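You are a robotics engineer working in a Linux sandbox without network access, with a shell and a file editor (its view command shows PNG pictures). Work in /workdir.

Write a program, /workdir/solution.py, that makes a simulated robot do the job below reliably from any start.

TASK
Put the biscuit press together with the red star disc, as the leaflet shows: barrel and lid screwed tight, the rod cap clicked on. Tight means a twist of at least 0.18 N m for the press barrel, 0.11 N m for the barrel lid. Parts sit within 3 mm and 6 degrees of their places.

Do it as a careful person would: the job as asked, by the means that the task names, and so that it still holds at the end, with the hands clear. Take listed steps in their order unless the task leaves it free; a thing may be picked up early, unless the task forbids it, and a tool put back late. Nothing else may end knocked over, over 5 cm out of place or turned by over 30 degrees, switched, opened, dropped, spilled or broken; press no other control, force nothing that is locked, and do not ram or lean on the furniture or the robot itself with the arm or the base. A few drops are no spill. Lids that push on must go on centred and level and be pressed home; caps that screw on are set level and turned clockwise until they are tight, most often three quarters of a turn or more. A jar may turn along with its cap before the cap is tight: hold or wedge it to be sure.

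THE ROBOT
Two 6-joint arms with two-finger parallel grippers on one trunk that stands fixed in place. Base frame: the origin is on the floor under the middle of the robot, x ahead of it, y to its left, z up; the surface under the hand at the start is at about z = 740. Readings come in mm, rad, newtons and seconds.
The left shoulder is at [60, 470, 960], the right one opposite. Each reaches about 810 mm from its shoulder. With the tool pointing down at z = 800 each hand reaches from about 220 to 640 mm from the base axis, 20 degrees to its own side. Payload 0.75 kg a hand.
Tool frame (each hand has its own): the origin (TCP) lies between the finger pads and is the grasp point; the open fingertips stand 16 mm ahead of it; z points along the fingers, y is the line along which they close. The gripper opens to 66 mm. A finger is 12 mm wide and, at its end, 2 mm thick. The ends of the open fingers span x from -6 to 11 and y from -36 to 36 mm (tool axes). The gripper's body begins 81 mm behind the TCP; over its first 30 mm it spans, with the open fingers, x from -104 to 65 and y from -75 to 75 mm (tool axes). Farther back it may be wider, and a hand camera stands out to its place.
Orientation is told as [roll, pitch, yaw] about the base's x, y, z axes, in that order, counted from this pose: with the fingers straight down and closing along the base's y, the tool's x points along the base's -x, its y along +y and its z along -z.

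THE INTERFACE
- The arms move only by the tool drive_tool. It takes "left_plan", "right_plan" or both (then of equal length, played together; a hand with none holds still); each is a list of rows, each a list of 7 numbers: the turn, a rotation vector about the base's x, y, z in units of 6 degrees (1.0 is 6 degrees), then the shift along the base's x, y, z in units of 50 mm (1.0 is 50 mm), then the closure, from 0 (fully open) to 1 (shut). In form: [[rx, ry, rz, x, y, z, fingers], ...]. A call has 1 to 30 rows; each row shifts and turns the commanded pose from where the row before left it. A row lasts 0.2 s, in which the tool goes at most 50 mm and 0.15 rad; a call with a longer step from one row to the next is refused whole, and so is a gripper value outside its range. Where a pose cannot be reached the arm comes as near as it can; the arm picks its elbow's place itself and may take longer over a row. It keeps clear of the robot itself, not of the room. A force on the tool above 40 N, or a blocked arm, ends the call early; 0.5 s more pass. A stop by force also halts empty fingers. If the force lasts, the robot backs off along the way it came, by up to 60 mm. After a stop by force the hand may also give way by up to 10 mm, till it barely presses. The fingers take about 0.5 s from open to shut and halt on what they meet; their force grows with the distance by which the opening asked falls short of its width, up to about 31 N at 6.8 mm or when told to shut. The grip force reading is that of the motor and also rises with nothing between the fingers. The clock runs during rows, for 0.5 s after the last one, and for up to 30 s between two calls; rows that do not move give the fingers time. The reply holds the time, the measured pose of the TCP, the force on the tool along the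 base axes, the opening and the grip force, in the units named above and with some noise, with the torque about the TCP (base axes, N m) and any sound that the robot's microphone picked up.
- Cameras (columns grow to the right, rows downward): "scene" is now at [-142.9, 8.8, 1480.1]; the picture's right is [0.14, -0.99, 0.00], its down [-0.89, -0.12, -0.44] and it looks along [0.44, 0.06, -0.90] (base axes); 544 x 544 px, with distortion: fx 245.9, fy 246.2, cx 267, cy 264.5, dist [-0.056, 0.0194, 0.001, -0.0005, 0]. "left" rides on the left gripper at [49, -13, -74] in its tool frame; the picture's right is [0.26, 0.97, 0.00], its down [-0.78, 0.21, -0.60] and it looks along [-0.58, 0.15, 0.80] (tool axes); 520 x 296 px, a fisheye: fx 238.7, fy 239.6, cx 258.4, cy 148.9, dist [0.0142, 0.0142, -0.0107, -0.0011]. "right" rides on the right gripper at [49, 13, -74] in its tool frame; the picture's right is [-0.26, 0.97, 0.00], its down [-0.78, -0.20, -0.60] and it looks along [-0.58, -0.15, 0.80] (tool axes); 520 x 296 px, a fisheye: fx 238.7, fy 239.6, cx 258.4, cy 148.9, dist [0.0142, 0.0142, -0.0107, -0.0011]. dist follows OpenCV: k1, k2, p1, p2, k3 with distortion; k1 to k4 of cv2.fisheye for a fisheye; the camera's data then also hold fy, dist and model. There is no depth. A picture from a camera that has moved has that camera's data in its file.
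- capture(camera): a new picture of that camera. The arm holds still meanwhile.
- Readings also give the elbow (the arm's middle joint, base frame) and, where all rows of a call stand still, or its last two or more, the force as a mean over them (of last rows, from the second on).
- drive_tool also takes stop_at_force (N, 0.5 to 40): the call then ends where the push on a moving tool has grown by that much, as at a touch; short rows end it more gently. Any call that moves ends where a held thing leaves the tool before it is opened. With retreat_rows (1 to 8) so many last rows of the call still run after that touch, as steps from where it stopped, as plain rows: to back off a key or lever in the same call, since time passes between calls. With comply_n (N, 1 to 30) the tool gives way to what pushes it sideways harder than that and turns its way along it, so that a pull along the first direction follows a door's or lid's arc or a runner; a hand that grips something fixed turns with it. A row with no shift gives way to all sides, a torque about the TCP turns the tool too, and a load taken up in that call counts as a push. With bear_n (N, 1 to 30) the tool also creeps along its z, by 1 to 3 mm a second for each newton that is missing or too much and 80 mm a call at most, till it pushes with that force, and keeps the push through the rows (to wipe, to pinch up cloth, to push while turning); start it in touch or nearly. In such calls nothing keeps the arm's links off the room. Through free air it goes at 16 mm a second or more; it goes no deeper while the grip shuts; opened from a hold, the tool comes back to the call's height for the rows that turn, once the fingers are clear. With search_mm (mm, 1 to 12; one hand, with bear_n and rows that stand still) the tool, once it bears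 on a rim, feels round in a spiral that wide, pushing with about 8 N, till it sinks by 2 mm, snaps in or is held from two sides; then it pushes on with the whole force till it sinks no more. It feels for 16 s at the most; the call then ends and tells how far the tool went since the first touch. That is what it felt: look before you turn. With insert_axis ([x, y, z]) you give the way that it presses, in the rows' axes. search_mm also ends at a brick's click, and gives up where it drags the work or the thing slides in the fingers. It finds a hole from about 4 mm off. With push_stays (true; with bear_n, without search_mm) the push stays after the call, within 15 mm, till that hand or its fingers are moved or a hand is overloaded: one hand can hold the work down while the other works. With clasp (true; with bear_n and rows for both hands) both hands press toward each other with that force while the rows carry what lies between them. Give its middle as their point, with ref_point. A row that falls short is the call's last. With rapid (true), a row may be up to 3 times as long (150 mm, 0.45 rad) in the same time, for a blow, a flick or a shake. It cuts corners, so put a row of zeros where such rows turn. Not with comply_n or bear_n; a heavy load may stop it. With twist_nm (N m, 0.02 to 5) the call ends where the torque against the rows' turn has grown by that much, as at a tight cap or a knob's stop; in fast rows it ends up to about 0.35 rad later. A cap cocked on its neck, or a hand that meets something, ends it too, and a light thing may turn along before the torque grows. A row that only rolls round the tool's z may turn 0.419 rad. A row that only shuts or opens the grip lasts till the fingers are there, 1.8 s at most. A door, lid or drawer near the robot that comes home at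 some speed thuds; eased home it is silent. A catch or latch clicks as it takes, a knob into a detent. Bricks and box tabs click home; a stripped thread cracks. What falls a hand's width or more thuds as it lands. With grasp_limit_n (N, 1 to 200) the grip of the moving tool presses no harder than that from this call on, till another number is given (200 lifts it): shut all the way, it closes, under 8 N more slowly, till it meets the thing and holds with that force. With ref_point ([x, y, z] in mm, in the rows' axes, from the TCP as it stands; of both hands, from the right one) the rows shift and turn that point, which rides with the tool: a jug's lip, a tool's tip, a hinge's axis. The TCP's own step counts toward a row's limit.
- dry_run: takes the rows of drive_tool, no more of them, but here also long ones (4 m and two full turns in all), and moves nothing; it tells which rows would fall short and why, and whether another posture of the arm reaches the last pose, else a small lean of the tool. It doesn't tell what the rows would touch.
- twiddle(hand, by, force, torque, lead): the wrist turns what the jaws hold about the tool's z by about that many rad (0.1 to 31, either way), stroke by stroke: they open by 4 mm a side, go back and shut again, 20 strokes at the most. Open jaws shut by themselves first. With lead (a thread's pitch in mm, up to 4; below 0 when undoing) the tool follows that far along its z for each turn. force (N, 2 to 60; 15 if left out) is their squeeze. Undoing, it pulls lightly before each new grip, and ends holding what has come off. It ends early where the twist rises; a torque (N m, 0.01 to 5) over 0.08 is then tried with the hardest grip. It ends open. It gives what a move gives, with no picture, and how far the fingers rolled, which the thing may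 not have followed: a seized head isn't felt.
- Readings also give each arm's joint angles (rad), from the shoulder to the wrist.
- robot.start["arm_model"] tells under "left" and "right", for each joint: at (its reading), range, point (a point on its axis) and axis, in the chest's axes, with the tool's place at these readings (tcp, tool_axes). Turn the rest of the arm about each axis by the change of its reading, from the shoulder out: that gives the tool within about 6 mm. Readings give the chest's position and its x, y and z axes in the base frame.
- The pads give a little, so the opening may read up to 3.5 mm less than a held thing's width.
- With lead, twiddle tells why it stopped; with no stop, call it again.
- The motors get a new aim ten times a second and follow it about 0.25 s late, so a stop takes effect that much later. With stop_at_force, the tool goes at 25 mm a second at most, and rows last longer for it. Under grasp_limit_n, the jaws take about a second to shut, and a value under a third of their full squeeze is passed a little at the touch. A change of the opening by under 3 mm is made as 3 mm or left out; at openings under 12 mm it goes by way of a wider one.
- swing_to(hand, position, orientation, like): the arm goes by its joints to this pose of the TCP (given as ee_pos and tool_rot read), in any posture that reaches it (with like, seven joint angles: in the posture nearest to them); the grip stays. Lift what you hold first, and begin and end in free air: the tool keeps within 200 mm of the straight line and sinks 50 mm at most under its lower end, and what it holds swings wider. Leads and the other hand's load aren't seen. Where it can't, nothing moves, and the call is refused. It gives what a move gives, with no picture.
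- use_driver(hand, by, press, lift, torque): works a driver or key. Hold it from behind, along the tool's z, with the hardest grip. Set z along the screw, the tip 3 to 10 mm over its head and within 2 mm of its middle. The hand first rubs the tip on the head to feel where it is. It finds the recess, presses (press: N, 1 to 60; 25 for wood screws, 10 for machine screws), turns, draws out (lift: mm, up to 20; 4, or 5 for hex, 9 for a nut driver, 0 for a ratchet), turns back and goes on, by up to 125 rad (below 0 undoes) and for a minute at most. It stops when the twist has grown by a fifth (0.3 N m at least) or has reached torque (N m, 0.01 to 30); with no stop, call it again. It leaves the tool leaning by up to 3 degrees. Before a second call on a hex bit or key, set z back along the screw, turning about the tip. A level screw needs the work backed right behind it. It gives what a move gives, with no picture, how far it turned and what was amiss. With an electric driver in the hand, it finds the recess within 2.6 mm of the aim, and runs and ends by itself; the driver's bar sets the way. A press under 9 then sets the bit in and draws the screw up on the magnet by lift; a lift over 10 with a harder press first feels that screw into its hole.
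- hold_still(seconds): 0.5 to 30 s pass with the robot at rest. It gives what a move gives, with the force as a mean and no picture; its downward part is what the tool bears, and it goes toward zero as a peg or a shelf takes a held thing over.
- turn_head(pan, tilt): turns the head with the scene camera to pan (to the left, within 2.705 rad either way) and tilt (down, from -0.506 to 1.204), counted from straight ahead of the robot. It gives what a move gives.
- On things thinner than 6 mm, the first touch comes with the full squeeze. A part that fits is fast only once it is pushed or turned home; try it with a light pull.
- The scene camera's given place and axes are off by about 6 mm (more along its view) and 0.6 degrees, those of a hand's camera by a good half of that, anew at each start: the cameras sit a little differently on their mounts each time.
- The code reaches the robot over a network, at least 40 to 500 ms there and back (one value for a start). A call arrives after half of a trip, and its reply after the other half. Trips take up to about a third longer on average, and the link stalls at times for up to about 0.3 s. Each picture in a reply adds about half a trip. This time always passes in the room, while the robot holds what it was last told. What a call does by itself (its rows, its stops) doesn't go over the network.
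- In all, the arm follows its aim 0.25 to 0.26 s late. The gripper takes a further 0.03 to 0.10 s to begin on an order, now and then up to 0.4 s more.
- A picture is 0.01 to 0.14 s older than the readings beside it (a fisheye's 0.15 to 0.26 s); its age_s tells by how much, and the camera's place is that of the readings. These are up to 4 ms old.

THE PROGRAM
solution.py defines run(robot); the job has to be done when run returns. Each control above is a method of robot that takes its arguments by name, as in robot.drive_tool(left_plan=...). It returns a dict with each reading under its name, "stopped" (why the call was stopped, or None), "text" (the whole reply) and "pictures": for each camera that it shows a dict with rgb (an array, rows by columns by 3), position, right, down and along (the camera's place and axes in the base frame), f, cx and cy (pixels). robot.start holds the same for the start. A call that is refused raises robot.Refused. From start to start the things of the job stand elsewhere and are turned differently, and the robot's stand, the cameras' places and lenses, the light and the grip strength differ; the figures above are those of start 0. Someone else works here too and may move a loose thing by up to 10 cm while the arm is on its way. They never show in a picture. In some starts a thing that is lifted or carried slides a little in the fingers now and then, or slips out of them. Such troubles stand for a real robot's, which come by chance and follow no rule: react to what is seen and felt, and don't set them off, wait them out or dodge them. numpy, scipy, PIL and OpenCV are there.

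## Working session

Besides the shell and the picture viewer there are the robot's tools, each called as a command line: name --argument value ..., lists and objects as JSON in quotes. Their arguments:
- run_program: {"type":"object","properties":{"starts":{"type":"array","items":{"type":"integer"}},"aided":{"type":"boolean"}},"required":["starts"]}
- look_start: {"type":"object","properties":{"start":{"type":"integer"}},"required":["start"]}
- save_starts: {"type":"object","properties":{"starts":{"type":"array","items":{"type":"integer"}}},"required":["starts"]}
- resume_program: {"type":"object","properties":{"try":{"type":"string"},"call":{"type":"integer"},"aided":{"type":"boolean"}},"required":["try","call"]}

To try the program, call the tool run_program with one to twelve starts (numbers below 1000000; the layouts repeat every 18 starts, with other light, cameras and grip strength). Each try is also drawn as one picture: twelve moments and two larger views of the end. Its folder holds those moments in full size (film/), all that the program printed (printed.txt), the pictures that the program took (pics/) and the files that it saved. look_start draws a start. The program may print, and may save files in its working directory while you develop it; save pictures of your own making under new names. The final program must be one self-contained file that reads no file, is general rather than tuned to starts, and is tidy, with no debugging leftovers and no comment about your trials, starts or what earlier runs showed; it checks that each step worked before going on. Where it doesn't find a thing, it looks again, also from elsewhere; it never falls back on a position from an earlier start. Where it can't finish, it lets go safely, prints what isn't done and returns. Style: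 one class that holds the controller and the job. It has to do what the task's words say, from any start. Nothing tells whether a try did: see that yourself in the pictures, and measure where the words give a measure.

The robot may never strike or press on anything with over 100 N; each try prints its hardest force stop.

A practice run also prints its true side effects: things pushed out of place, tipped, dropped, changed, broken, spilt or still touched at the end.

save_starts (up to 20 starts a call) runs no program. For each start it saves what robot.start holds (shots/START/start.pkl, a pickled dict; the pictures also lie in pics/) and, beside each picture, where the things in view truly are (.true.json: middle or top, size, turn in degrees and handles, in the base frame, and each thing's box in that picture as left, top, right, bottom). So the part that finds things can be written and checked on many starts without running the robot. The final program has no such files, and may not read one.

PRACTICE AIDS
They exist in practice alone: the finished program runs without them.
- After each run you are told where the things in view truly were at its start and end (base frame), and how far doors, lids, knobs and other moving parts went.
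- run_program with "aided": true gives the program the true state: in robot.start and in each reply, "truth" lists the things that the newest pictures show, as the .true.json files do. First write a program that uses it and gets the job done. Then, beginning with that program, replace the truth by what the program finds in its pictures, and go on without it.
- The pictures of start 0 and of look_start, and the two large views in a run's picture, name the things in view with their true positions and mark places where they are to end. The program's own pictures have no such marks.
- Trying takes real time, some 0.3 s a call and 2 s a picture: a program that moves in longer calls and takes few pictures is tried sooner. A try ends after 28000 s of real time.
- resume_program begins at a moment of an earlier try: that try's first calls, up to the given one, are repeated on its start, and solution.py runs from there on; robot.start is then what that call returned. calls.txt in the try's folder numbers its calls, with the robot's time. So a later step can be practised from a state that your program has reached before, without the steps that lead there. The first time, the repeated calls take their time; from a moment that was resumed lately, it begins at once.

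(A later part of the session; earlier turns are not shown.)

```bash
cd /workdir && cat src/c_est.py
```

```text
class PressAssembler:
    """The controller and the job.

    A Kalman filter holds the joints' zero errors, the cameras' mounts and the pose of every part.
    It is fed by fitting the parts' outlines to the edges in the hand cameras' pictures.
    """

    def __init__(self, robot):
        self.robot = robot
        self.random = np.random.default_rng(1)
        self.covariance = np.zeros((0, 0))
        self.arms, self.bodies = {}, {}
        self.bare_table, self.table_colours = None, {}
        self.base, self.snapped = "ring", False
        for hand, side in zip(HANDS, (-1, 1)):
            start = robot.start
            self.arms[hand] = Record(
                shoulder=np.add(start["arm_model"][hand]["point"][1], start["chest position"]),
                signs=np.array([side, 1, 1, side, 1, side]), q=None, aim=None, bias=SAG.copy(),
                closure=0.0, error=np.zeros(12), at=self.add_states(np.r_[ZERO_ERROR, JOINT_DRIFT]))
            self.put(hand + " camera", hand, CAMERA_MOUNTS[hand], [3.5] * 3 + [0.3 * DEG] * 3)
        self.read(robot.start)
        for arm in self.arms.values():
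            arm.aim = arm.q

    # ---- Estimation

    def add_states(self, spread):
        first = len(self.covariance)
        self.covariance = np.pad(self.covariance, (0, len(spread)))
        self.covariance[first:, first:] = np.diag(np.square(spread))
        return slice(first, first + len(spread))

    def put(self, name, parent, local, spread):
        """Forgets what was known of a body and sets it at a pose in its parent's frame."""
        at = self.bodies[name].at if name in self.bodies else self.add_states(np.zeros(6))
        self.covariance[at] = self.covariance[:, at] = 0
        self.bodies[name] = Record(parent=parent, local=local, at=at, evidence=0, play=1.0, views={})
        self.loosen(name, spread)

    def loosen(self, name, spread):
        at = self.bodies[name].at
        self.covariance[at, at] += np.diag(np.square(spread))

    def frame(self, name):
        """A frame's pose in the base frame, and its twist for a change of each state."""
        twists = np.zeros((6, len(self.covariance)))
        if name is None:
            return np.eye(4), twists
        if name in HANDS:
            arm = self.arms[name]
            q = arm.q + arm.error[:6] + arm.error[6:]
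            twists[:, arm.at] = np.tile(joint_twists(arm.shoulder, q), 2)
            return forward(arm.shoulder, q), twists
        body = self.bodies[name]
        parent, twists = self.frame(body.parent)
        twists[:, body.at] += adjoint(parent @ body.local)
        return parent @ body.local, twists

    def where(self, name):
        return self.frame(name)[0]

    def relative(self, name, reference):
        """A body's pose seen from another frame, and how each state shifts and turns it."""
        (body, body_twists), (origin, origin_twists) = self.frame(name), self.frame(reference)
        return inverse(origin) @ body, adjoint(inverse(body)) @ (body_twists - origin_twists)

    def attach(self, name, parent):
        """Lets a body ride on another frame from now on."""
        body = self.bodies[name]
        body.local, sensitivity = self.relative(name, parent)
        change = np.eye(len(self.covariance))
        change[body.at] = sensitivity
        self.covariance = change @ self.covariance @ change.T
        body.parent = parent

    def merge(self, names, whole):
        """From now on some parts are one body, which has the frame of the first."""
        self.bodies[whole], *_ = [self.bodies.pop(name) for name in names]
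        self.bodies[whole].views = {}
        for name in self.riders(names[0]):
            self.bodies[name].parent = whole
        if self.base in names:
            self.base = whole

    def riders(self, parent):
        return [name for name, body in self.bodies.items() if body.parent == parent and name in PROFILES]

    def stack(self):
        return [self.base] + self.riders(self.base)

    def middle(self, name):
        return carry(self.where(name), UP[None] * HEIGHT[name] / 2)[0]

    def correct(self, name, reference, measured, information):
        """Fuses a measurement of a body's pose in a reference frame."""
        total = np.zeros(len(self.covariance))
        for _ in range(3):
            expected, sensitivity = self.relative(name, reference)
            spread = self.covariance @ sensitivity.T
            gain = spread @ np.linalg.solve(np.eye(6) + information @ sensitivity @ spread, information)
            step = gain @ (difference(expected, measured) + sensitivity @ total) - total
            total += step
            for arm in self.arms.values():
                arm.error += step[arm.at]
            for body in self.bodies.values():
                body.local = body.local @ nudge(step[body.at])
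        self.covariance -= gain @ spread.T
        self.covariance = (self.covariance + self.covariance.T) / 2

    def read(self, reply):
        """Takes in a reply's readings; the finer tool pose sharpens the coarse joint angles."""
        self.reply = reply
        self.snapped |= "snap" in str(reply.get("heard"))
        for hand, arm in self.arms.items():
            q = np.delete(reply[hand + "_joint angles"], 2) * arm.signs
            tool = pose(Rotation.from_euler("xyz", reply[hand + "_tool_rot"]).as_matrix() @ TOOL_DOWN,
                        reply[hand + "_ee_pos"])
            q = self.refine_joints(hand, q, tool)
            if arm.q is not None:
                keep = np.ones(len(self.covariance))
                keep[arm.at][6:] = np.exp(-max(np.abs(q - arm.q).max() - 0.003, 0) / 1.2)
                arm.error *= keep[arm.at]
                self.covariance *= np.outer(keep, keep)
                self.covariance[arm.at, arm.at][6:, 6:] += np.diag(JOINT_DRIFT**2 * (1 - keep[arm.at][6:]**2))
            arm.q, arm.width = q, reply[hand + "_width"]

    def refine_joints(self, hand, q, tool):
        shoulder = self.arms[hand].shoulder
        near = forward(shoulder, q)
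        weights = np.array([1, 1, 1, 250, 250, 250])
        rates = weights[:, None] * (adjoint(inverse(near)) @ joint_twists(shoulder, q))
        gap = weights * difference(near, tool)
        return q + np.linalg.solve(rates.T @ rates + 2e3 * np.eye(6), rates.T @ gap)

    # ---- Vision

    def take_picture(self, hand, shot=None):
        picture = develop(shot or self.robot.capture(camera=hand)["pictures"][hand])
        arm = self.arms[hand]
        arm.q = self.refine_joints(hand, arm.q, picture.given @ inverse(CAMERA_MOUNTS[hand]))
        picture.hand, picture.camera = hand, hand + " camera"
        return picture

    def blockers(self, name, reference, hand=None):
        """The parts and the hands' pieces that may hide a part, in a reference frame."""
        origin = inverse(self.where(reference))
        parts = [(PROFILES[other], inverse(origin @ self.where(other)))
                 for other in self.bodies if other in PROFILES and other != name]
        pieces = []
        for side, arm in self.arms.items():
            own = hand_pieces(arm.width)[:2 if side == hand else None]
            pieces += [(carry(origin @ self.where(side), corners), 1.2 if side == hand else 2.5)
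                       for corners in own]
        return parts, pieces

    def model_edges(self, picture, name, seen, blockers):
        """The visible edge points of a body at pose `seen`: pixels, normals and pixel rates."""
        if name in PROFILES:
            eye = inverse(seen)[:3, 3]
            distance = np.linalg.norm(eye - UP * HEIGHT[name] / 2)
            points, tangents, outward = outline(PROFILES[name], eye, 2 * distance / picture.f)
            clear = ~behind_part(PROFILES[name], points + 0.2 * outward, eye)
            if name == "disc":  # the red filter leaves only its silhouette
                clear &= ~behind_part(PROFILES[name], points + 0.2 * outward, 2 * points - eye)
            points, tangents, outward = points[clear], tangents[clear], outward[clear]
        else:
            ends = np.stack([LEAFLET, np.roll(LEAFLET, 1, axis=0)], 1)
            if name in HANDS:
                ends = FINGER_EDGES + (0, self.arms[name].width / 2, 0)
                ends = np.concatenate([ends, ends * (1, -1, 1)])
            points = np.linspace(ends[:, 0], ends[:, 1], 62)[1:-1].reshape(-1, 3)
            tangents, outward = np.tile(unit(ends[:, 1] - ends[:, 0]), (60, 1)), 0
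        if name not in HANDS:
            lifted = carry(seen, points + 0.3 * outward)
            hidden = np.zeros(len(points), bool)
            for profile, into in blockers[0]:
                hidden |= behind_part(profile, carry(into, lifted), into[:3, 3])
            for corners, margin in blockers[1]:
                hidden |= behind_piece(corners, lifted, np.zeros(3), margin)
            points, tangents = points[~hidden], tangents[~hidden]
        pixels = project(picture, carry(seen, points))
        inside = in_picture(picture, pixels)
        points, tangents, pixels = points[inside], tangents[inside], pixels[inside]
        rates = np.stack([project(picture, carry(seen, points + 0.05 * axis)) - pixels
                          for axis in np.eye(3)], -1) / 0.05
        normals = unit((rates @ tangents[..., None])[..., 0])[:, ::-1] * (-1, 1)
        return pixels, normals, np.concatenate([rates, np.cross(points[:, None], rates)], -1)

    def search(self, picture, edges, covariance):
        """The few likely pose changes that lay the model's edges best on the picture's."""
        some = self.random.permutation(len(edges[0]))[:150]
        pixels, normals, rates = (values[some] for values in edges)
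        variances, axes = np.linalg.eigh(covariance)
        basis = axes * np.sqrt(np.maximum(variances, 0))
        rates = rates @ basis
        across = (normals[..., None] * rates).sum(1)
        local = np.linalg.cholesky(np.linalg.inv(across.T @ across / len(across) + 2 * np.eye(6)))
        layer = np.round(np.arctan2(normals[:, 1], normals[:, 0]) * 12 / np.pi).astype(int) % 12

        def merit(trials, level):
            maps = picture.maps[level]
            u, v = (np.clip(pixels[:, i] + trials @ rates[:, i].T + 0.5, 0, maps.shape[2 - i] - 1).astype(int)
                    for i in (0, 1))
            return maps[layer, v, u].mean(-1) - 0.004 * (trials**2).sum(-1)

        trials = 1.1 * self.random.normal(size=(4000, 6))
        trials[0] = 0
        trials = trials[np.argsort(-merit(trials, 0))[:30]]
        for level, size in ((0, 1.2), (0, 0.8), (0, 0.6), (1, 0.6), (1, 0.4), (1, 0.3)):
            near = trials[:, None] + size * self.random.normal(size=(len(trials), 30, 6)) @ local.T
            near[:, 0] = trials
            merits = merit(near, level)
            trials = near[np.arange(len(near)), merits.argmax(1)]
        chosen = []
        for trial in trials[np.argsort(-merits.max(1))]:
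            if all(np.abs(across @ (trial - other)).max() > 1.5 for other in chosen):
                chosen.append(trial)
        return [basis @ trial for trial in chosen[:3]]

    def match(self, picture, name, expected, covariance):
        """Fits a body to the picture near its expected pose; None if too little of it can show."""
        picture = red_only(picture) if name == "disc" else picture
        blockers = self.blockers(name, picture.camera, picture.hand)
        edges = self.model_edges(picture, name, expected, blockers)
        if len(edges[0]) < 15:
            return None
        prior = np.linalg.inv(covariance)
        fits = []
        for change in self.search(picture, edges, covariance):
            seen = expected @ nudge(change)
            for reach in (3, 2, 2):
                pixels, normals, rates = self.model_edges(picture, name, seen, blockers)
                if len(pixels) < 15:
                    break
                rates = (normals[..., None] * rates).sum(1)
                offsets, weights = edge_candidates(picture, pixels, normals, reach)
                pull, step = prior @ difference(seen, expected), np.zeros(6)
                for noise in np.geomspace(reach / 2.5, 0.5, 6):
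                    votes = weights * np.exp(-((offsets - (rates @ step)[:, None]) / noise)**2 / 2)
                    trust = (votes.sum(1) + 0.15) * noise**2
                    information = (rates.T * votes.sum(1) / trust) @ rates
                    step = np.linalg.solve(information + prior,
                                           rates.T @ ((votes * offsets).sum(1) / trust) + pull)
                seen = seen @ nudge(step)
            else:
                away = difference(expected, seen)
                score = votes.max(1).sum() / (len(votes) + 8)
                fits.append(Record(pose=seen, information=information, score=score, count=len(votes), pixels=pixels,
                                   normals=normals, support=votes.max(1), merit=score - 0.004 * away @ prior @ away))
        return max(fits, key=lambda fit: fit.merit, default=None)

    def sight_edges(self, picture, name, size, turn_size):
        """Fits the straight edges of the open fingers or the leaflet, which are good to a shift and a turn."""
        expected, sensitivity = self.relative(name, picture.camera)
        floor = np.diag([size] * 3 + [turn_size] * 3)**2
        fit = self.match(picture, name, expected, sensitivity @ self.covariance @ sensitivity.T + floor)
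        self.last_fit = fit
        if fit and fit.score > 0.5 and fit.count > 50:
            self.correct(name, picture.camera, fit.pose, with_noise(fit.information, floor))

    def track(self, picture, name):
        """Fits a part where it is thought to be, and farther off only if it fits clearly better there."""
        body = self.bodies[name]
        expected, sensitivity = self.relative(name, picture.camera)
        doubt = sensitivity @ self.covariance @ sensitivity.T
        view = self.same_view(picture, name, expected)
        best, best_merit = None, -np.inf
        for size, handicap in ((0.3, 0), (1.2, 0.05), (4, 0.1)):
            fit = self.match(picture, name, expected, doubt + stray(name, size, body.play))
            if fit and fit.merit - handicap > best_merit and (best is None or fit.count >= MANY_POINTS):
                best, best_merit = fit, fit.merit - handicap
            if best is None or best.count < MANY_POINTS or best.score > (0.88 * view.score if view else 0.55):
                break
        self.last_fit = best
        return best

    def same_view(self, picture, name, seen):
        """The last view of a part by this camera, if it was from about the same place."""
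        view, eye = self.bodies[name].views.get(picture.hand), inverse(seen)[:3, 3]
        return view if view and np.linalg.norm(eye - view.eye) < 0.1 * np.linalg.norm(eye) else None

    def observe(self, picture, name):
        """Updates a part from a picture. False if it should show but doesn't, None if it can't show."""
        fit = self.track(picture, name)
        if fit and fit.score > LEAST_SCORE and self.fuse(picture, name, fit):
            return True
        return False if fit and fit.count > 60 else None

    def fuse(self, picture, name, fit):
        """Takes in a fit, unless it can't be right. One that comes as a surprise means that the part has strayed.

        A fit's errors stay the same as long as the viewpoint does, so they are states of the filter too.
        """
        body, image = self.bodies[name], f"{name} in the {picture.camera}"
        middle = adjoint(shift(z=HEIGHT[name] / 2))
        eye = inverse(fit.pose)[:3, 3]
        sight = eye - UP * HEIGHT[name] / 2
        pixel = np.linalg.norm(sight) / picture.f
        noise = np.diag([0.2 * pixel] * 3 + [0.005 + 0.5 * pixel / max(RADIUS[name], HEIGHT[name] / 2)] * 3)**2
        noise[:3, :3] += np.outer(sight, sight) * (0.003 + 0.4 * pixel / max(RADIUS[name], 10))**2
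        noise = middle @ noise @ middle.T + 2 * np.linalg.inv(fit.information + np.linalg.inv(stray(name, 2)))
        if not self.same_view(picture, name, fit.pose):
            self.put(image, name, np.eye(4), np.zeros(6))
            self.covariance[self.bodies[image].at, self.bodies[image].at] = noise
            body.views[picture.hand] = Record(eye=eye, score=fit.score)
        view = body.views[picture.hand]
        view.score += 0.5 * (fit.score - view.score)
        information = with_noise(fit.information, 0.15 * noise)
        expected, sensitivity = self.relative(image, picture.camera)
        away, before = difference(expected, fit.pose), self.covariance.copy()
        for size in (0.3, 0.8, 2, 5, 12)[:None if fit.count >= MANY_POINTS else 2]:
            surprise = away @ with_noise(information, sensitivity @ self.covariance @ sensitivity.T) @ away
            fit.surprise = getattr(fit, 'surprise', surprise)
            if surprise < 25:
                self.correct(image, picture.camera, fit.pose, information)
                return True
            self.covariance[body.at, body.at] += stray(name, size, body.play)
        self.covariance = before
        return False

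    def look(self, hand, names):
        picture = self.take_picture(hand)
        return {name: self.observe(picture, name) for name in names}
```

```bash
cd /workdir && cat src/c_find.py src/d_motion.py
```

```text
    # ---- Finding

    def map_table(self):
        """Finds the leaflet, and the table between it and the boards, in the scene camera's picture."""
        picture = develop(self.robot.capture(camera="scene")["pictures"]["scene"])
        pixels = project(picture, carry(inverse(picture.given), GROUND))
        classes = colour_classes(picture, table_colour(picture))
        taken = blur(sample(classes["table"] * (picture.smooth[..., 0] < 240), pixels), 4) < 0.5
        taken = cv2.morphologyEx(taken.astype(np.uint8), cv2.MORPH_CLOSE, np.ones((7, 7)))
        self.bare_table = 1 - grown(cv2.morphologyEx(taken, cv2.MORPH_OPEN, np.ones((61, 61))), 2)
        paper = sample(classes["white"], pixels)
        grid = np.stack(np.meshgrid(*[np.arange(-260, 261, CELL)] * 2, [0], indexing="ij"), -1)[:, :, 0]
        best = (0.5, None)
        for yaw in np.arange(-30, 31, 2) * DEG:
            depth, side, _ = np.moveaxis(grid @ turn(yaw * UP), -1, 0)
            low, side = (depth > 0) & (depth < 40), np.abs(side)
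            zones = [(1.0, low & (side < 205)), (-0.7, (depth < 0) & (depth > -20) & (side < 205)),
                     (0.3, low & (side > 180) & (side < 210)), (-0.6, low & (side > 215) & (side < 245))]
            merit = cv2.filter2D(paper, -1, sum(weight * zone / zone.sum() for weight, zone in zones),
                                 borderType=cv2.BORDER_CONSTANT)
            foot = GROUND.reshape(-1, 3)[merit.argmax()]
            best = max(best, (merit.max(), pose(turn(yaw * UP), foot)), key=lambda option: option[0])
        if best[1] is not None:
            self.put("leaflet", None, best[1], [18, 12, 3, 1 * DEG, 1 * DEG, 2 * DEG])

    def open_ground(self):
        """The mask of the ground that is within reach and not behind the leaflet."""
        mask = np.min([spacing_from(arm.shoulder) for arm in self.arms.values()], 0) < 720
        if "leaflet" in self.bodies:
            depth, side, _ = np.moveaxis(carry(inverse(self.where("leaflet")), GROUND), -1, 0)
            mask &= (depth < 30) | (np.abs(side) > 200 + 0.15 * depth)
        return mask

    def colours(self, picture):
        if picture.classes is None:
            if picture.hand not in self.table_colours:
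                self.table_colours[picture.hand] = table_colour(picture)
            picture.classes = colour_classes(picture, self.table_colours[picture.hand])
        return picture.classes

    def unclaimed(self, picture, name):
        """The mask of the pixels that show neither a hand nor another part."""
        pieces = [corners for corners, _ in self.blockers(name, picture.camera, picture.hand)[1]]
        for other in (self.bodies.keys() & PROFILES.keys()) - {name}:
            pieces += part_pieces(other, self.relative(other, picture.camera)[0])
        return 1 - grown(cover(picture, pieces), 1)

    def candidates(self, picture, free, name):
        """Points on the sight lines to the patches that may be a part's mark, the likeliest first."""
        mark, classes, points = MARKS[name], self.colours(picture), GROUND + 18 * UP
        pixels = project(picture, carry(inverse(self.where(picture.camera)), points))
        colour, radius, around = mark.colour, mark.radius, classes["table"] + classes["wood"]
        if name == "grip":
            colour, radius, around = "hole", 4, 0.45 * classes["wood"]
        patch, around = (sample(plan * free.astype(np.float32), pixels, cv2.BORDER_CONSTANT)
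                         for plan in (classes[colour], around))
        response = blur(patch, 0.55 * radius) - blur(patch, 1.3 * radius)
        response *= ramp(blur(around, 2 * radius), 0.15, 0.4) * self.open_ground() * in_picture(picture, pixels)
        peaks = (response > 0.08) & (response == cv2.dilate(response, np.ones((9, 9))))
        return points[peaks][np.argsort(-response[peaks])[:4]]

    def evidence(self, picture, free, name, fit):
        """How well a fit and the picture explain each other; nothing if the colours are wrong."""
        if fit is None or fit.merit < 0.35:
            return 0
        mark, classes = MARKS[name], self.colours(picture)
        patch = cover(picture, [carry(fit.pose, drum(mark.radius, mark.low, mark.high))]) > 0
        whole = cover(picture, part_pieces(name, fit.pose))
        around = grown(whole, 5) > grown(whole, 2)
        own, ground = classes[mark.colour], classes["table"] + classes["wood"]
        inside = in_picture(picture, project(picture, carry(fit.pose, SKINS[name]))).mean()
        if (inside < 0.8 or free[whole > 0].mean() < 0.75 or ground[around].mean() < 0.33
                or (own * free)[patch].mean() < (0.28 if mark.colour == "teal" and mark.radius < 20 else 0.55)
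                or name == "cap" and own[around].mean() > 0.25):
            return 0
        facing = (fit.normals @ circle(1, 0)[:6, :2].T)**4
        if (fit.support @ facing / facing.sum(0)).min() < 0.66 * fit.score and name != "rod":
            return 0  # it is borne out by edges of one direction only
        drawn = np.zeros_like(whole)
        drawn[tuple(fit.pixels.round().astype(int).T[::-1])] = 1
        edges = picture.edges * grown(whole, 2) * free
        explained = (edges * grown(drawn, 1)).sum() / edges.sum()
        upright = (self.where(picture.camera) @ fit.pose)[2, 2] > np.cos(10 * DEG)
        return (fit.merit + 0.04 * upright) * fit.count / (fit.count + 30) * (0.4 + explained)

    def detect(self, picture, name, least=LEAST_EVIDENCE):
        """Looks all over a picture for a part that lies loose, in any way that it may lie."""
        mark, camera, free = MARKS[name], self.where(picture.camera), self.unclaimed(picture, name)
        height = mark.high if name == "grip" else (mark.low + mark.high) / 2
        pivot = adjoint(shift(z=height))
        spread = pivot @ np.diag([5] * 3 + [(3 if len(mark.tilts) == 1 else 8) * DEG] * 2 + [1e-3])**2 @ pivot.T
        best = None
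        for point in self.candidates(picture, free, name):
            ray = unit(point - camera[:3, 3])
            for axis in resting_axes(mark.tilts):
                guess = pose(align(UP, axis)) @ shift(z=-height)
                rise = BOARD_Z - carry(guess, SKINS[name])[:, 2].min() - camera[2, 3]
                guess = shift(*(camera[:3, 3] + ray * rise / ray[2])) @ guess
                along = np.r_[ray @ guess[:3, :3], 0, 0, 0]
                fit = self.match(picture, name, inverse(camera) @ guess, spread + 12**2 * np.outer(along, along))
                evidence = self.evidence(picture, free, name, fit)
                if evidence > least:
                    best, least = fit, evidence
            if best and least > SURE_EVIDENCE:
                break
        self.last_fit = best
        if best:
            self.enter(picture, name, best)
            self.bodies[name].evidence = least
        return best is not None

    def enter(self, picture, name, fit):
        """Takes in a part that was detected, afresh unless it lies as it was thought to."""
        found = self.where(picture.camera) @ fit.pose
        if name in self.bodies and self.bodies[name].parent is None:
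            known = self.where(name)
            if np.linalg.norm((found - known)[:3, 3]) < 40 and angle(found[:3, 2], known[:3, 2]) < 12 * DEG:
                spin = pose(align(known[:3, 2], found[:3, 2]) @ known[:3, :3], found[:3, 3])
                change = adjoint(inverse(found) @ spin)
                fit.pose, fit.information = fit.pose @ inverse(found) @ spin, change.T @ fit.information @ change
                if self.fuse(picture, name, fit):
                    return
                found = spin
        self.put(name, None, found, [60] * 3 + [30 * DEG] * 2 + [1e-3])
        self.fuse(picture, name, fit)
        self.settle(name)

    def scan(self, hand, names):
        """Checks the named parts in a new picture, and looks for better places for those in doubt."""
        picture = self.take_picture(hand)
        for name in [name for name in names if name in self.bodies]:
            fit = self.track(picture, name)
            evidence = self.evidence(picture, self.unclaimed(picture, name), name, fit)
            if evidence > LEAST_EVIDENCE and self.fuse(picture, name, fit):
                self.bodies[name].evidence = max(evidence, self.bodies[name].evidence) + 0.05
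        for name in names:
            if self.certainty(name) < SURE_EVIDENCE:
                self.detect(picture, name, max(self.certainty(name), LEAST_EVIDENCE))
        if "leaflet" in self.bodies:
            free = 1 - grown(1 - self.unclaimed(picture, "leaflet"), 4)
            picture.maps = [maps * free for maps in picture.maps]
            self.sight_edges(picture, "leaflet", 5, 2 * DEG)

    def certainty(self, name):
        return self.bodies[name].evidence if name in self.bodies else 0

    def settle(self, name):
        """Tells the filter that a part rests on the table or a board; the ring and the rod stand upright."""
        part = self.where(name)
        floor, doubt = {"ring": (TABLE_Z, 1), "racked rod": (BOARD_Z, 1)}.get(name, (BOARD_Z + 5 * ("disc" in name), 5))
        resting = shift(z=floor - carry(part, SKINS[name])[:, 2].min()) @ part
        row = np.r_[part[2, :3], 0, 0, 0] / doubt
        information = np.outer(row, row)
        if len(MARKS[name].tilts) == 1 and part[2, 2] > np.cos(12 * DEG):
            resting = pose(align(part[:3, 2], UP) @ part[:3, :3], (*part[:2, 3], floor))
            information[3:5, 3:5] += np.eye(2) / (0.4 * doubt * DEG)**2
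        self.correct(name, None, resting, information)

    def overviews(self):
        """Brings the hands in turn to poses from which they overlook the table."""
        for x, y, lean in SURVEY:
            for hand in HANDS:
                side = np.sign(self.arms[hand].shoulder[1])
                tool = pose(turn([0, -lean * DEG, 0]) @ TOOL_DOWN, (x, y * side, 1000))
                q, cost = self.rate_poses(hand, tool[None, None], OPEN, self.obstacles(hand, other_arm=False))
                if np.isfinite(cost[0]) and not self.riders(hand):
                    self.make_room(hand, tool[:3, 3])
                    self.set_fingers(hand, OPEN)
                    self.travel(hand, q[0])
                    yield hand

    def survey(self):
        """Calibrates the cameras, maps the table and finds the parts."""
        for hand in HANDS:
            self.set_fingers(hand, OPEN)
            self.sight_edges(self.take_picture(hand), hand, 0.25, 0.2 * DEG)
            self.swing_by_robot(hand, self.home(hand))
        self.map_table()
        for count, hand in enumerate(self.overviews()):
            self.scan(hand, AT_THE_START)
            if count >= 3 and min(map(self.certainty, AT_THE_START)) > LEAST_EVIDENCE + 0.05:
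                break

    def views_of(self, point, distances):
        """Brings a free hand to look down on a point from several sides."""
        free = [hand for hand in HANDS if not self.riders(hand)]
        hand = min(free, key=lambda side: np.linalg.norm(self.where(side)[:3, 3] - point))
        self.make_room(hand, point)
        for aside in (0, 55 * DEG, -55 * DEG):
            if self.watch(hand, point, distances, (0, 12, 24), aside):
                yield hand

    def find_loose(self, name):
        """Looks for a part round its last place, and then all over the table."""
        views = self.overviews()
        if name in self.bodies:
            self.bodies[name].play = 1.0
            views = chain(self.views_of(np.r_[self.middle(name)[:2], BOARD_Z], (290, 330)), views)
        for hand in views:
            self.scan(hand, [name])
            if self.certainty(name) > GOOD_EVIDENCE:
                return
        if not self.certainty(name):
            raise RuntimeError(f"the {name} can't be found")

    def find_on(self, holder, name, heights):
        """Looks for a part on the axis of the press or the socket: where it should be, else at any of the heights."""
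        body, spread = self.bodies[name], [1.2, 1.2, 3, 2 * DEG, 2 * DEG, 1e-3]
        guesses = [(shift(z=body.local[2, 3]), LEAST_SCORE)] if body.parent == holder else []
        guesses += [(shift(z=height), GOOD_SCORE) for height in heights]
        point, last = carry(self.where(holder) @ guesses[0][0], UP[None] * HEIGHT[name] / 2)[0], self.where(name)
        near = [hand for hand in HANDS if np.linalg.norm(self.where(hand + " camera")[:3, 3] - point) < 270]
        holder_seen = False
        for hand in chain(near, self.views_of(point, (190, 220, 250))):
            picture, fits = self.take_picture(hand), []
            holder_seen |= bool(self.observe(picture, holder))
            for guess, least in guesses:
                self.put(name, holder, guess, spread)
                fit = self.track(picture, name)
                if fit and fit.count > 50 and fit.score > least:
                    fits.append((fit.merit - least, guess, fit))
                    if least < GOOD_SCORE < fit.score:
                        break
            if fits and holder_seen:
                _, guess, fit = max(fits, key=lambda option: option[0])
                self.put(name, holder, guess, spread)
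                if self.fuse(picture, name, fit):
                    self.bodies[name].evidence = SURE_EVIDENCE
                    return True
            self.put(name, None, last, spread)
        if not holder_seen and holder == self.base:
            self.doubt(holder, "has gone")
        return False

    def locate(self, name):
        """Looks for a part unless its place is well known."""
        if self.certainty(name) > GOOD_EVIDENCE:
            return
        holders = {self.base: np.arange(SEATS[name].low + 3, SEATS[name].entry + 8, 9)} if name in SEATS else {}
        if name == "rod":
            holders["socket"] = [0]
        for holder, heights in holders.items():
            near = name in self.bodies and np.linalg.norm((self.where(name) - self.where(holder))[:2, 3]) < 40
            if near and self.find_on(holder, name, heights):
                return
        self.find_loose(name)

    def doubt(self, name, trouble):
        """Gives up on the present attempt; the part will be looked for in the next."""
        self.bodies[name].evidence = 0
        raise RuntimeError(f"the {name} {trouble}")

    def free_spot(self, radius, cost, ignore):
        """The spot of least cost among those with bare table all round; the ignored parts are about to move."""
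        bare = self.bare_table.copy()
        for name in (self.bodies.keys() & PROFILES.keys()) - set(ignore):
            shadow = (carry(self.where(name), SKINS[name]) - GROUND[0, 0])[:, 1::-1] / CELL
            cv2.fillConvexPoly(bare, cv2.convexHull(shadow.astype(np.int32)), 0)
        room = CELL * cv2.distanceTransform(np.pad(bare, 1), cv2.DIST_L2, 5)[1:-1, 1:-1]
        cost = cost + 3 * np.maximum(radius + 30 - room, 0) + 20 * np.maximum(radius + 12 - room, 0)
        return GROUND.reshape(-1, 3)[cost.argmin()]

    # ---- Motion

    def send(self, hand, rows):
        for first in range(0, len(rows), 30):
            self.read(self.robot.drive_tool(**{hand + "_plan": rows[first:first + 30]}))
            if self.reply["stopped"]:
                break
        return self.reply["stopped"]

    def aim_along(self, hand, aims):
        """Moves the joints' aims through the given ones, a row for each."""
        arm = self.arms[hand]
        poses = forward(arm.shoulder, np.array([arm.aim, *aims]))
        rows = []
        for a, b in zip(poses, poses[1:]):
            spin, step = turn_vector(b[:3, :3] @ a[:3, :3].T), b[:3, 3] - a[:3, 3]
            count = int(max(np.linalg.norm(spin) / 0.145, np.linalg.norm(step) / 48)) + 1
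            rows += [[*(spin / (6 * DEG * count)).tolist(), *(step / (50 * count)).tolist(), arm.closure]] * count
        stopped = self.send(hand, rows)
        arm.aim = arm.q + arm.bias if stopped else aims[-1]
        return stopped

    def drive(self, hand, path, touching=False, load=0.0):
        """Leads the joints along a path of readings, aiming ahead by what their friction takes up.

        In free air the aim returns to the middle of the dead band at the end, so the arm can't creep.
        """
        arm = self.arms[hand]
        path = np.vstack([arm.q, path])
        bands = dead_band(arm.shoulder, path)
        leads = [np.clip(arm.aim - arm.q - arm.bias, -bands[0], bands[0])]
        for step, band in zip(np.diff(path, axis=0), bands[1:]):
            leads.append(np.where(np.abs(step) > 2e-4, np.sign(step) * band, leads[-1]))
        aims = list(path + arm.bias + np.array([leads[1], *leads[1:]]) + load)
        aims += [aims[-1]] * 2 + [aims[-1] if touching else path[-1] + arm.bias]
        stopped = self.aim_along(hand, aims)
        if not stopped and not touching:
            lag = aims[-2] - arm.q
            moved = (np.abs(arm.q - path[0]) > 2e-3) & ((arm.q - path[0]) * leads[-1] > 0)
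            bias = lag - np.where(moved, leads[-1], np.clip(lag - arm.bias, -bands[-1], bands[-1]))
            gain = np.where(moved & (np.abs(path[-1] - path[0]).max() < 0.15), 0.4, 1)
            bias = arm.bias + gain * (bias - arm.bias)
            arm.bias = np.clip(bias, SAG - 0.035, SAG + 0.035)
            arm.aim = arm.aim + arm.bias - bias
        return stopped

    def relax(self, hand):
        """Takes the load off a hand that presses on something."""
        arm = self.arms[hand]
        self.aim_along(hand, np.linspace(arm.aim, arm.q + arm.bias, 4)[1:])

    def rates(self, hand, point):
        """3 x 6: how a point that rides with the tool moves for a turn of each joint."""
        return (adjoint(shift(*-point)) @ self.frame(hand)[1][:, self.arms[hand].at][:, :6])[:3]

    def share(self, hand, point):
        """How far each joint's aim must lead it for a push of one newton straight down at a point."""
        return -self.rates(hand, point)[2] * 1e-3 / STIFFNESS

    def push(self, hand):
        return self.reply[hand + "_ft_force"][2]

    def press(self, hand, point, force, lowest):
        """Presses straight down at a point, each joint by its share, until the tool sinks to a height."""
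        arm = self.arms[hand]
        share = self.share(hand, point)
        for _ in range(12):
            missing = force - self.push(hand)
            if missing < 0.1 * force or self.where(hand)[2, 3] < lowest:
                break
            aim = arm.aim + share * min(missing, 10 if self.push(hand) < 18 else 5)
            if self.aim_along(hand, [(arm.aim + aim) / 2] + [aim] * 4):
                break

    def postures(self, hand, tools):
        """The joint readings (..., 2, 6) that bring the tool to true poses, and how well they suit."""
        arm = self.arms[hand]
        true = solve_arm(arm.shoulder, tools)
        q = true - arm.error[:6]
        wrist = tools[..., :3, 3] - HAND_LENGTH * tools[..., :3, 2] - arm.shoulder
        span = np.linalg.norm(wrist, axis=-1)[..., None]
        room = np.minimum(q - JOINT_LOW, JOINT_HIGH - q).min(-1)
        bend = np.abs(true[..., 4])
        cost = (np.maximum(span - 550, 0) / 25)**2 + (np.maximum(0.5 - bend, 0) / 0.15)**2
        cost += (np.maximum(0.35 - room, 0) / 0.2)**2 + 0.25 * np.maximum(np.abs(q[..., 3]) - 1, 0)**2
        cramped = np.linalg.norm(wrist[..., :2], axis=-1)[..., None] < 170
        return q, np.where((span > 597) | (room < 0.06) | (bend < 0.12) | cramped, np.inf, cost)

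    def nearest_posture(self, hand, tool, near):
        both = self.postures(hand, tool)[0]
        both += 2 * np.pi * np.round((near - both) / (2 * np.pi))
        return both[np.abs(both - near).sum(1).argmin()]

    def line(self, hand, target, speed=10.0, touching=False, load=0.0):
        """Moves the tool straight to a true pose, by `speed` mm a row."""
        arm, start = self.arms[hand], self.where(hand)
        gap = difference(start, target)
        count = int(max(np.linalg.norm(gap[:3]), 100 * np.linalg.norm(gap[3:])) / speed) + 1
        path = [arm.q]
        for share in np.arange(1, count + 1) / count:
            path.append(self.nearest_posture(hand, start @ nudge(share * gap), path[-1] + arm.error[6:])
                        - arm.error[6:])
        return self.drive(hand, np.clip(path[1:], JOINT_LOW, JOINT_HIGH), touching, load)

    def trim(self, hand, target, point, tolerance, height_weight=0.4):
        """Takes out what is left between tool and target at a point of the tool, by few joints."""
        arm = self.arms[hand]
        weights = np.array([1, 1, height_weight, 25, 25, 8])
        for _ in range(8):
            tool, twists = self.frame(hand)
            here, there = carry(tool, point[None])[0], carry(target, point[None])[0]
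            gap = weights * np.r_[there - here, turn_vector(target[:3, :3] @ tool[:3, :3].T)]
            if np.linalg.norm(gap[:2]) < tolerance and np.linalg.norm(gap[2:]) < tolerance + 0.5:
                return
            rates = weights[:, None] * (adjoint(shift(*-here)) @ twists[:, arm.at][:, :6])
            for joints in ([3, 4], [0, 3, 4, 5], [0, 1, 3, 4, 5], [0, 2, 3, 4, 5], list(range(6))):
                step = np.zeros(6)
                step[joints] = np.linalg.lstsq(rates[:, joints], gap, rcond=None)[0]
                left = gap - rates @ step
                if np.linalg.norm(left[:2]) < tolerance / 2 and np.linalg.norm(left[2:]) < tolerance + 0.3:
                    break
            step *= np.abs(step) > 7e-4
            self.drive(hand, np.clip(arm.q + step * min(1, 0.1 / (np.abs(step).max() + 1e-9)),
                                     JOINT_LOW, JOINT_HIGH))

    def swing(self, hand, q):
        """Goes by the joints; the robot's own swing takes the wrist through its straight posture."""
        arm = self.arms[hand]
        path = np.linspace(arm.q, q, int(np.abs(q - arm.q).max() / 0.06) + 2)[1:]
        straight = np.flatnonzero(np.abs(path[:, 4]) < 0.15)
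        if len(straight):
            if straight[0]:
                self.drive(hand, path[:straight[0]])
            last = min(straight[-1] + 1, len(path) - 1)
            for i in [*range(straight[0] + 6, last, 6), last]:
                self.swing_by_robot(hand, path[i])
            path = path[last:]
        return self.drive(hand, path)

    def swing_by_robot(self, hand, q):
        arm = self.arms[hand]
        q = q + arm.bias
        tool = forward(arm.shoulder, q)
        orientation = Rotation.from_matrix(tool[:3, :3] @ TOOL_DOWN).as_euler("xyz")
        self.read(self.robot.swing_to(hand=hand, position=tool[:3, 3].tolist(), orientation=orientation.tolist(),
                                      like=np.insert(q * arm.signs, 2, 0).tolist()))
        arm.aim = q

    def set_fingers(self, hand, width):
        arm, closure = self.arms[hand], float(np.clip(1 - width / OPEN, 0, 1))
        if closure != arm.closure:
            arm.closure = closure
            self.send(hand, [[0.0] * 6 + [closure]] * 3)
```

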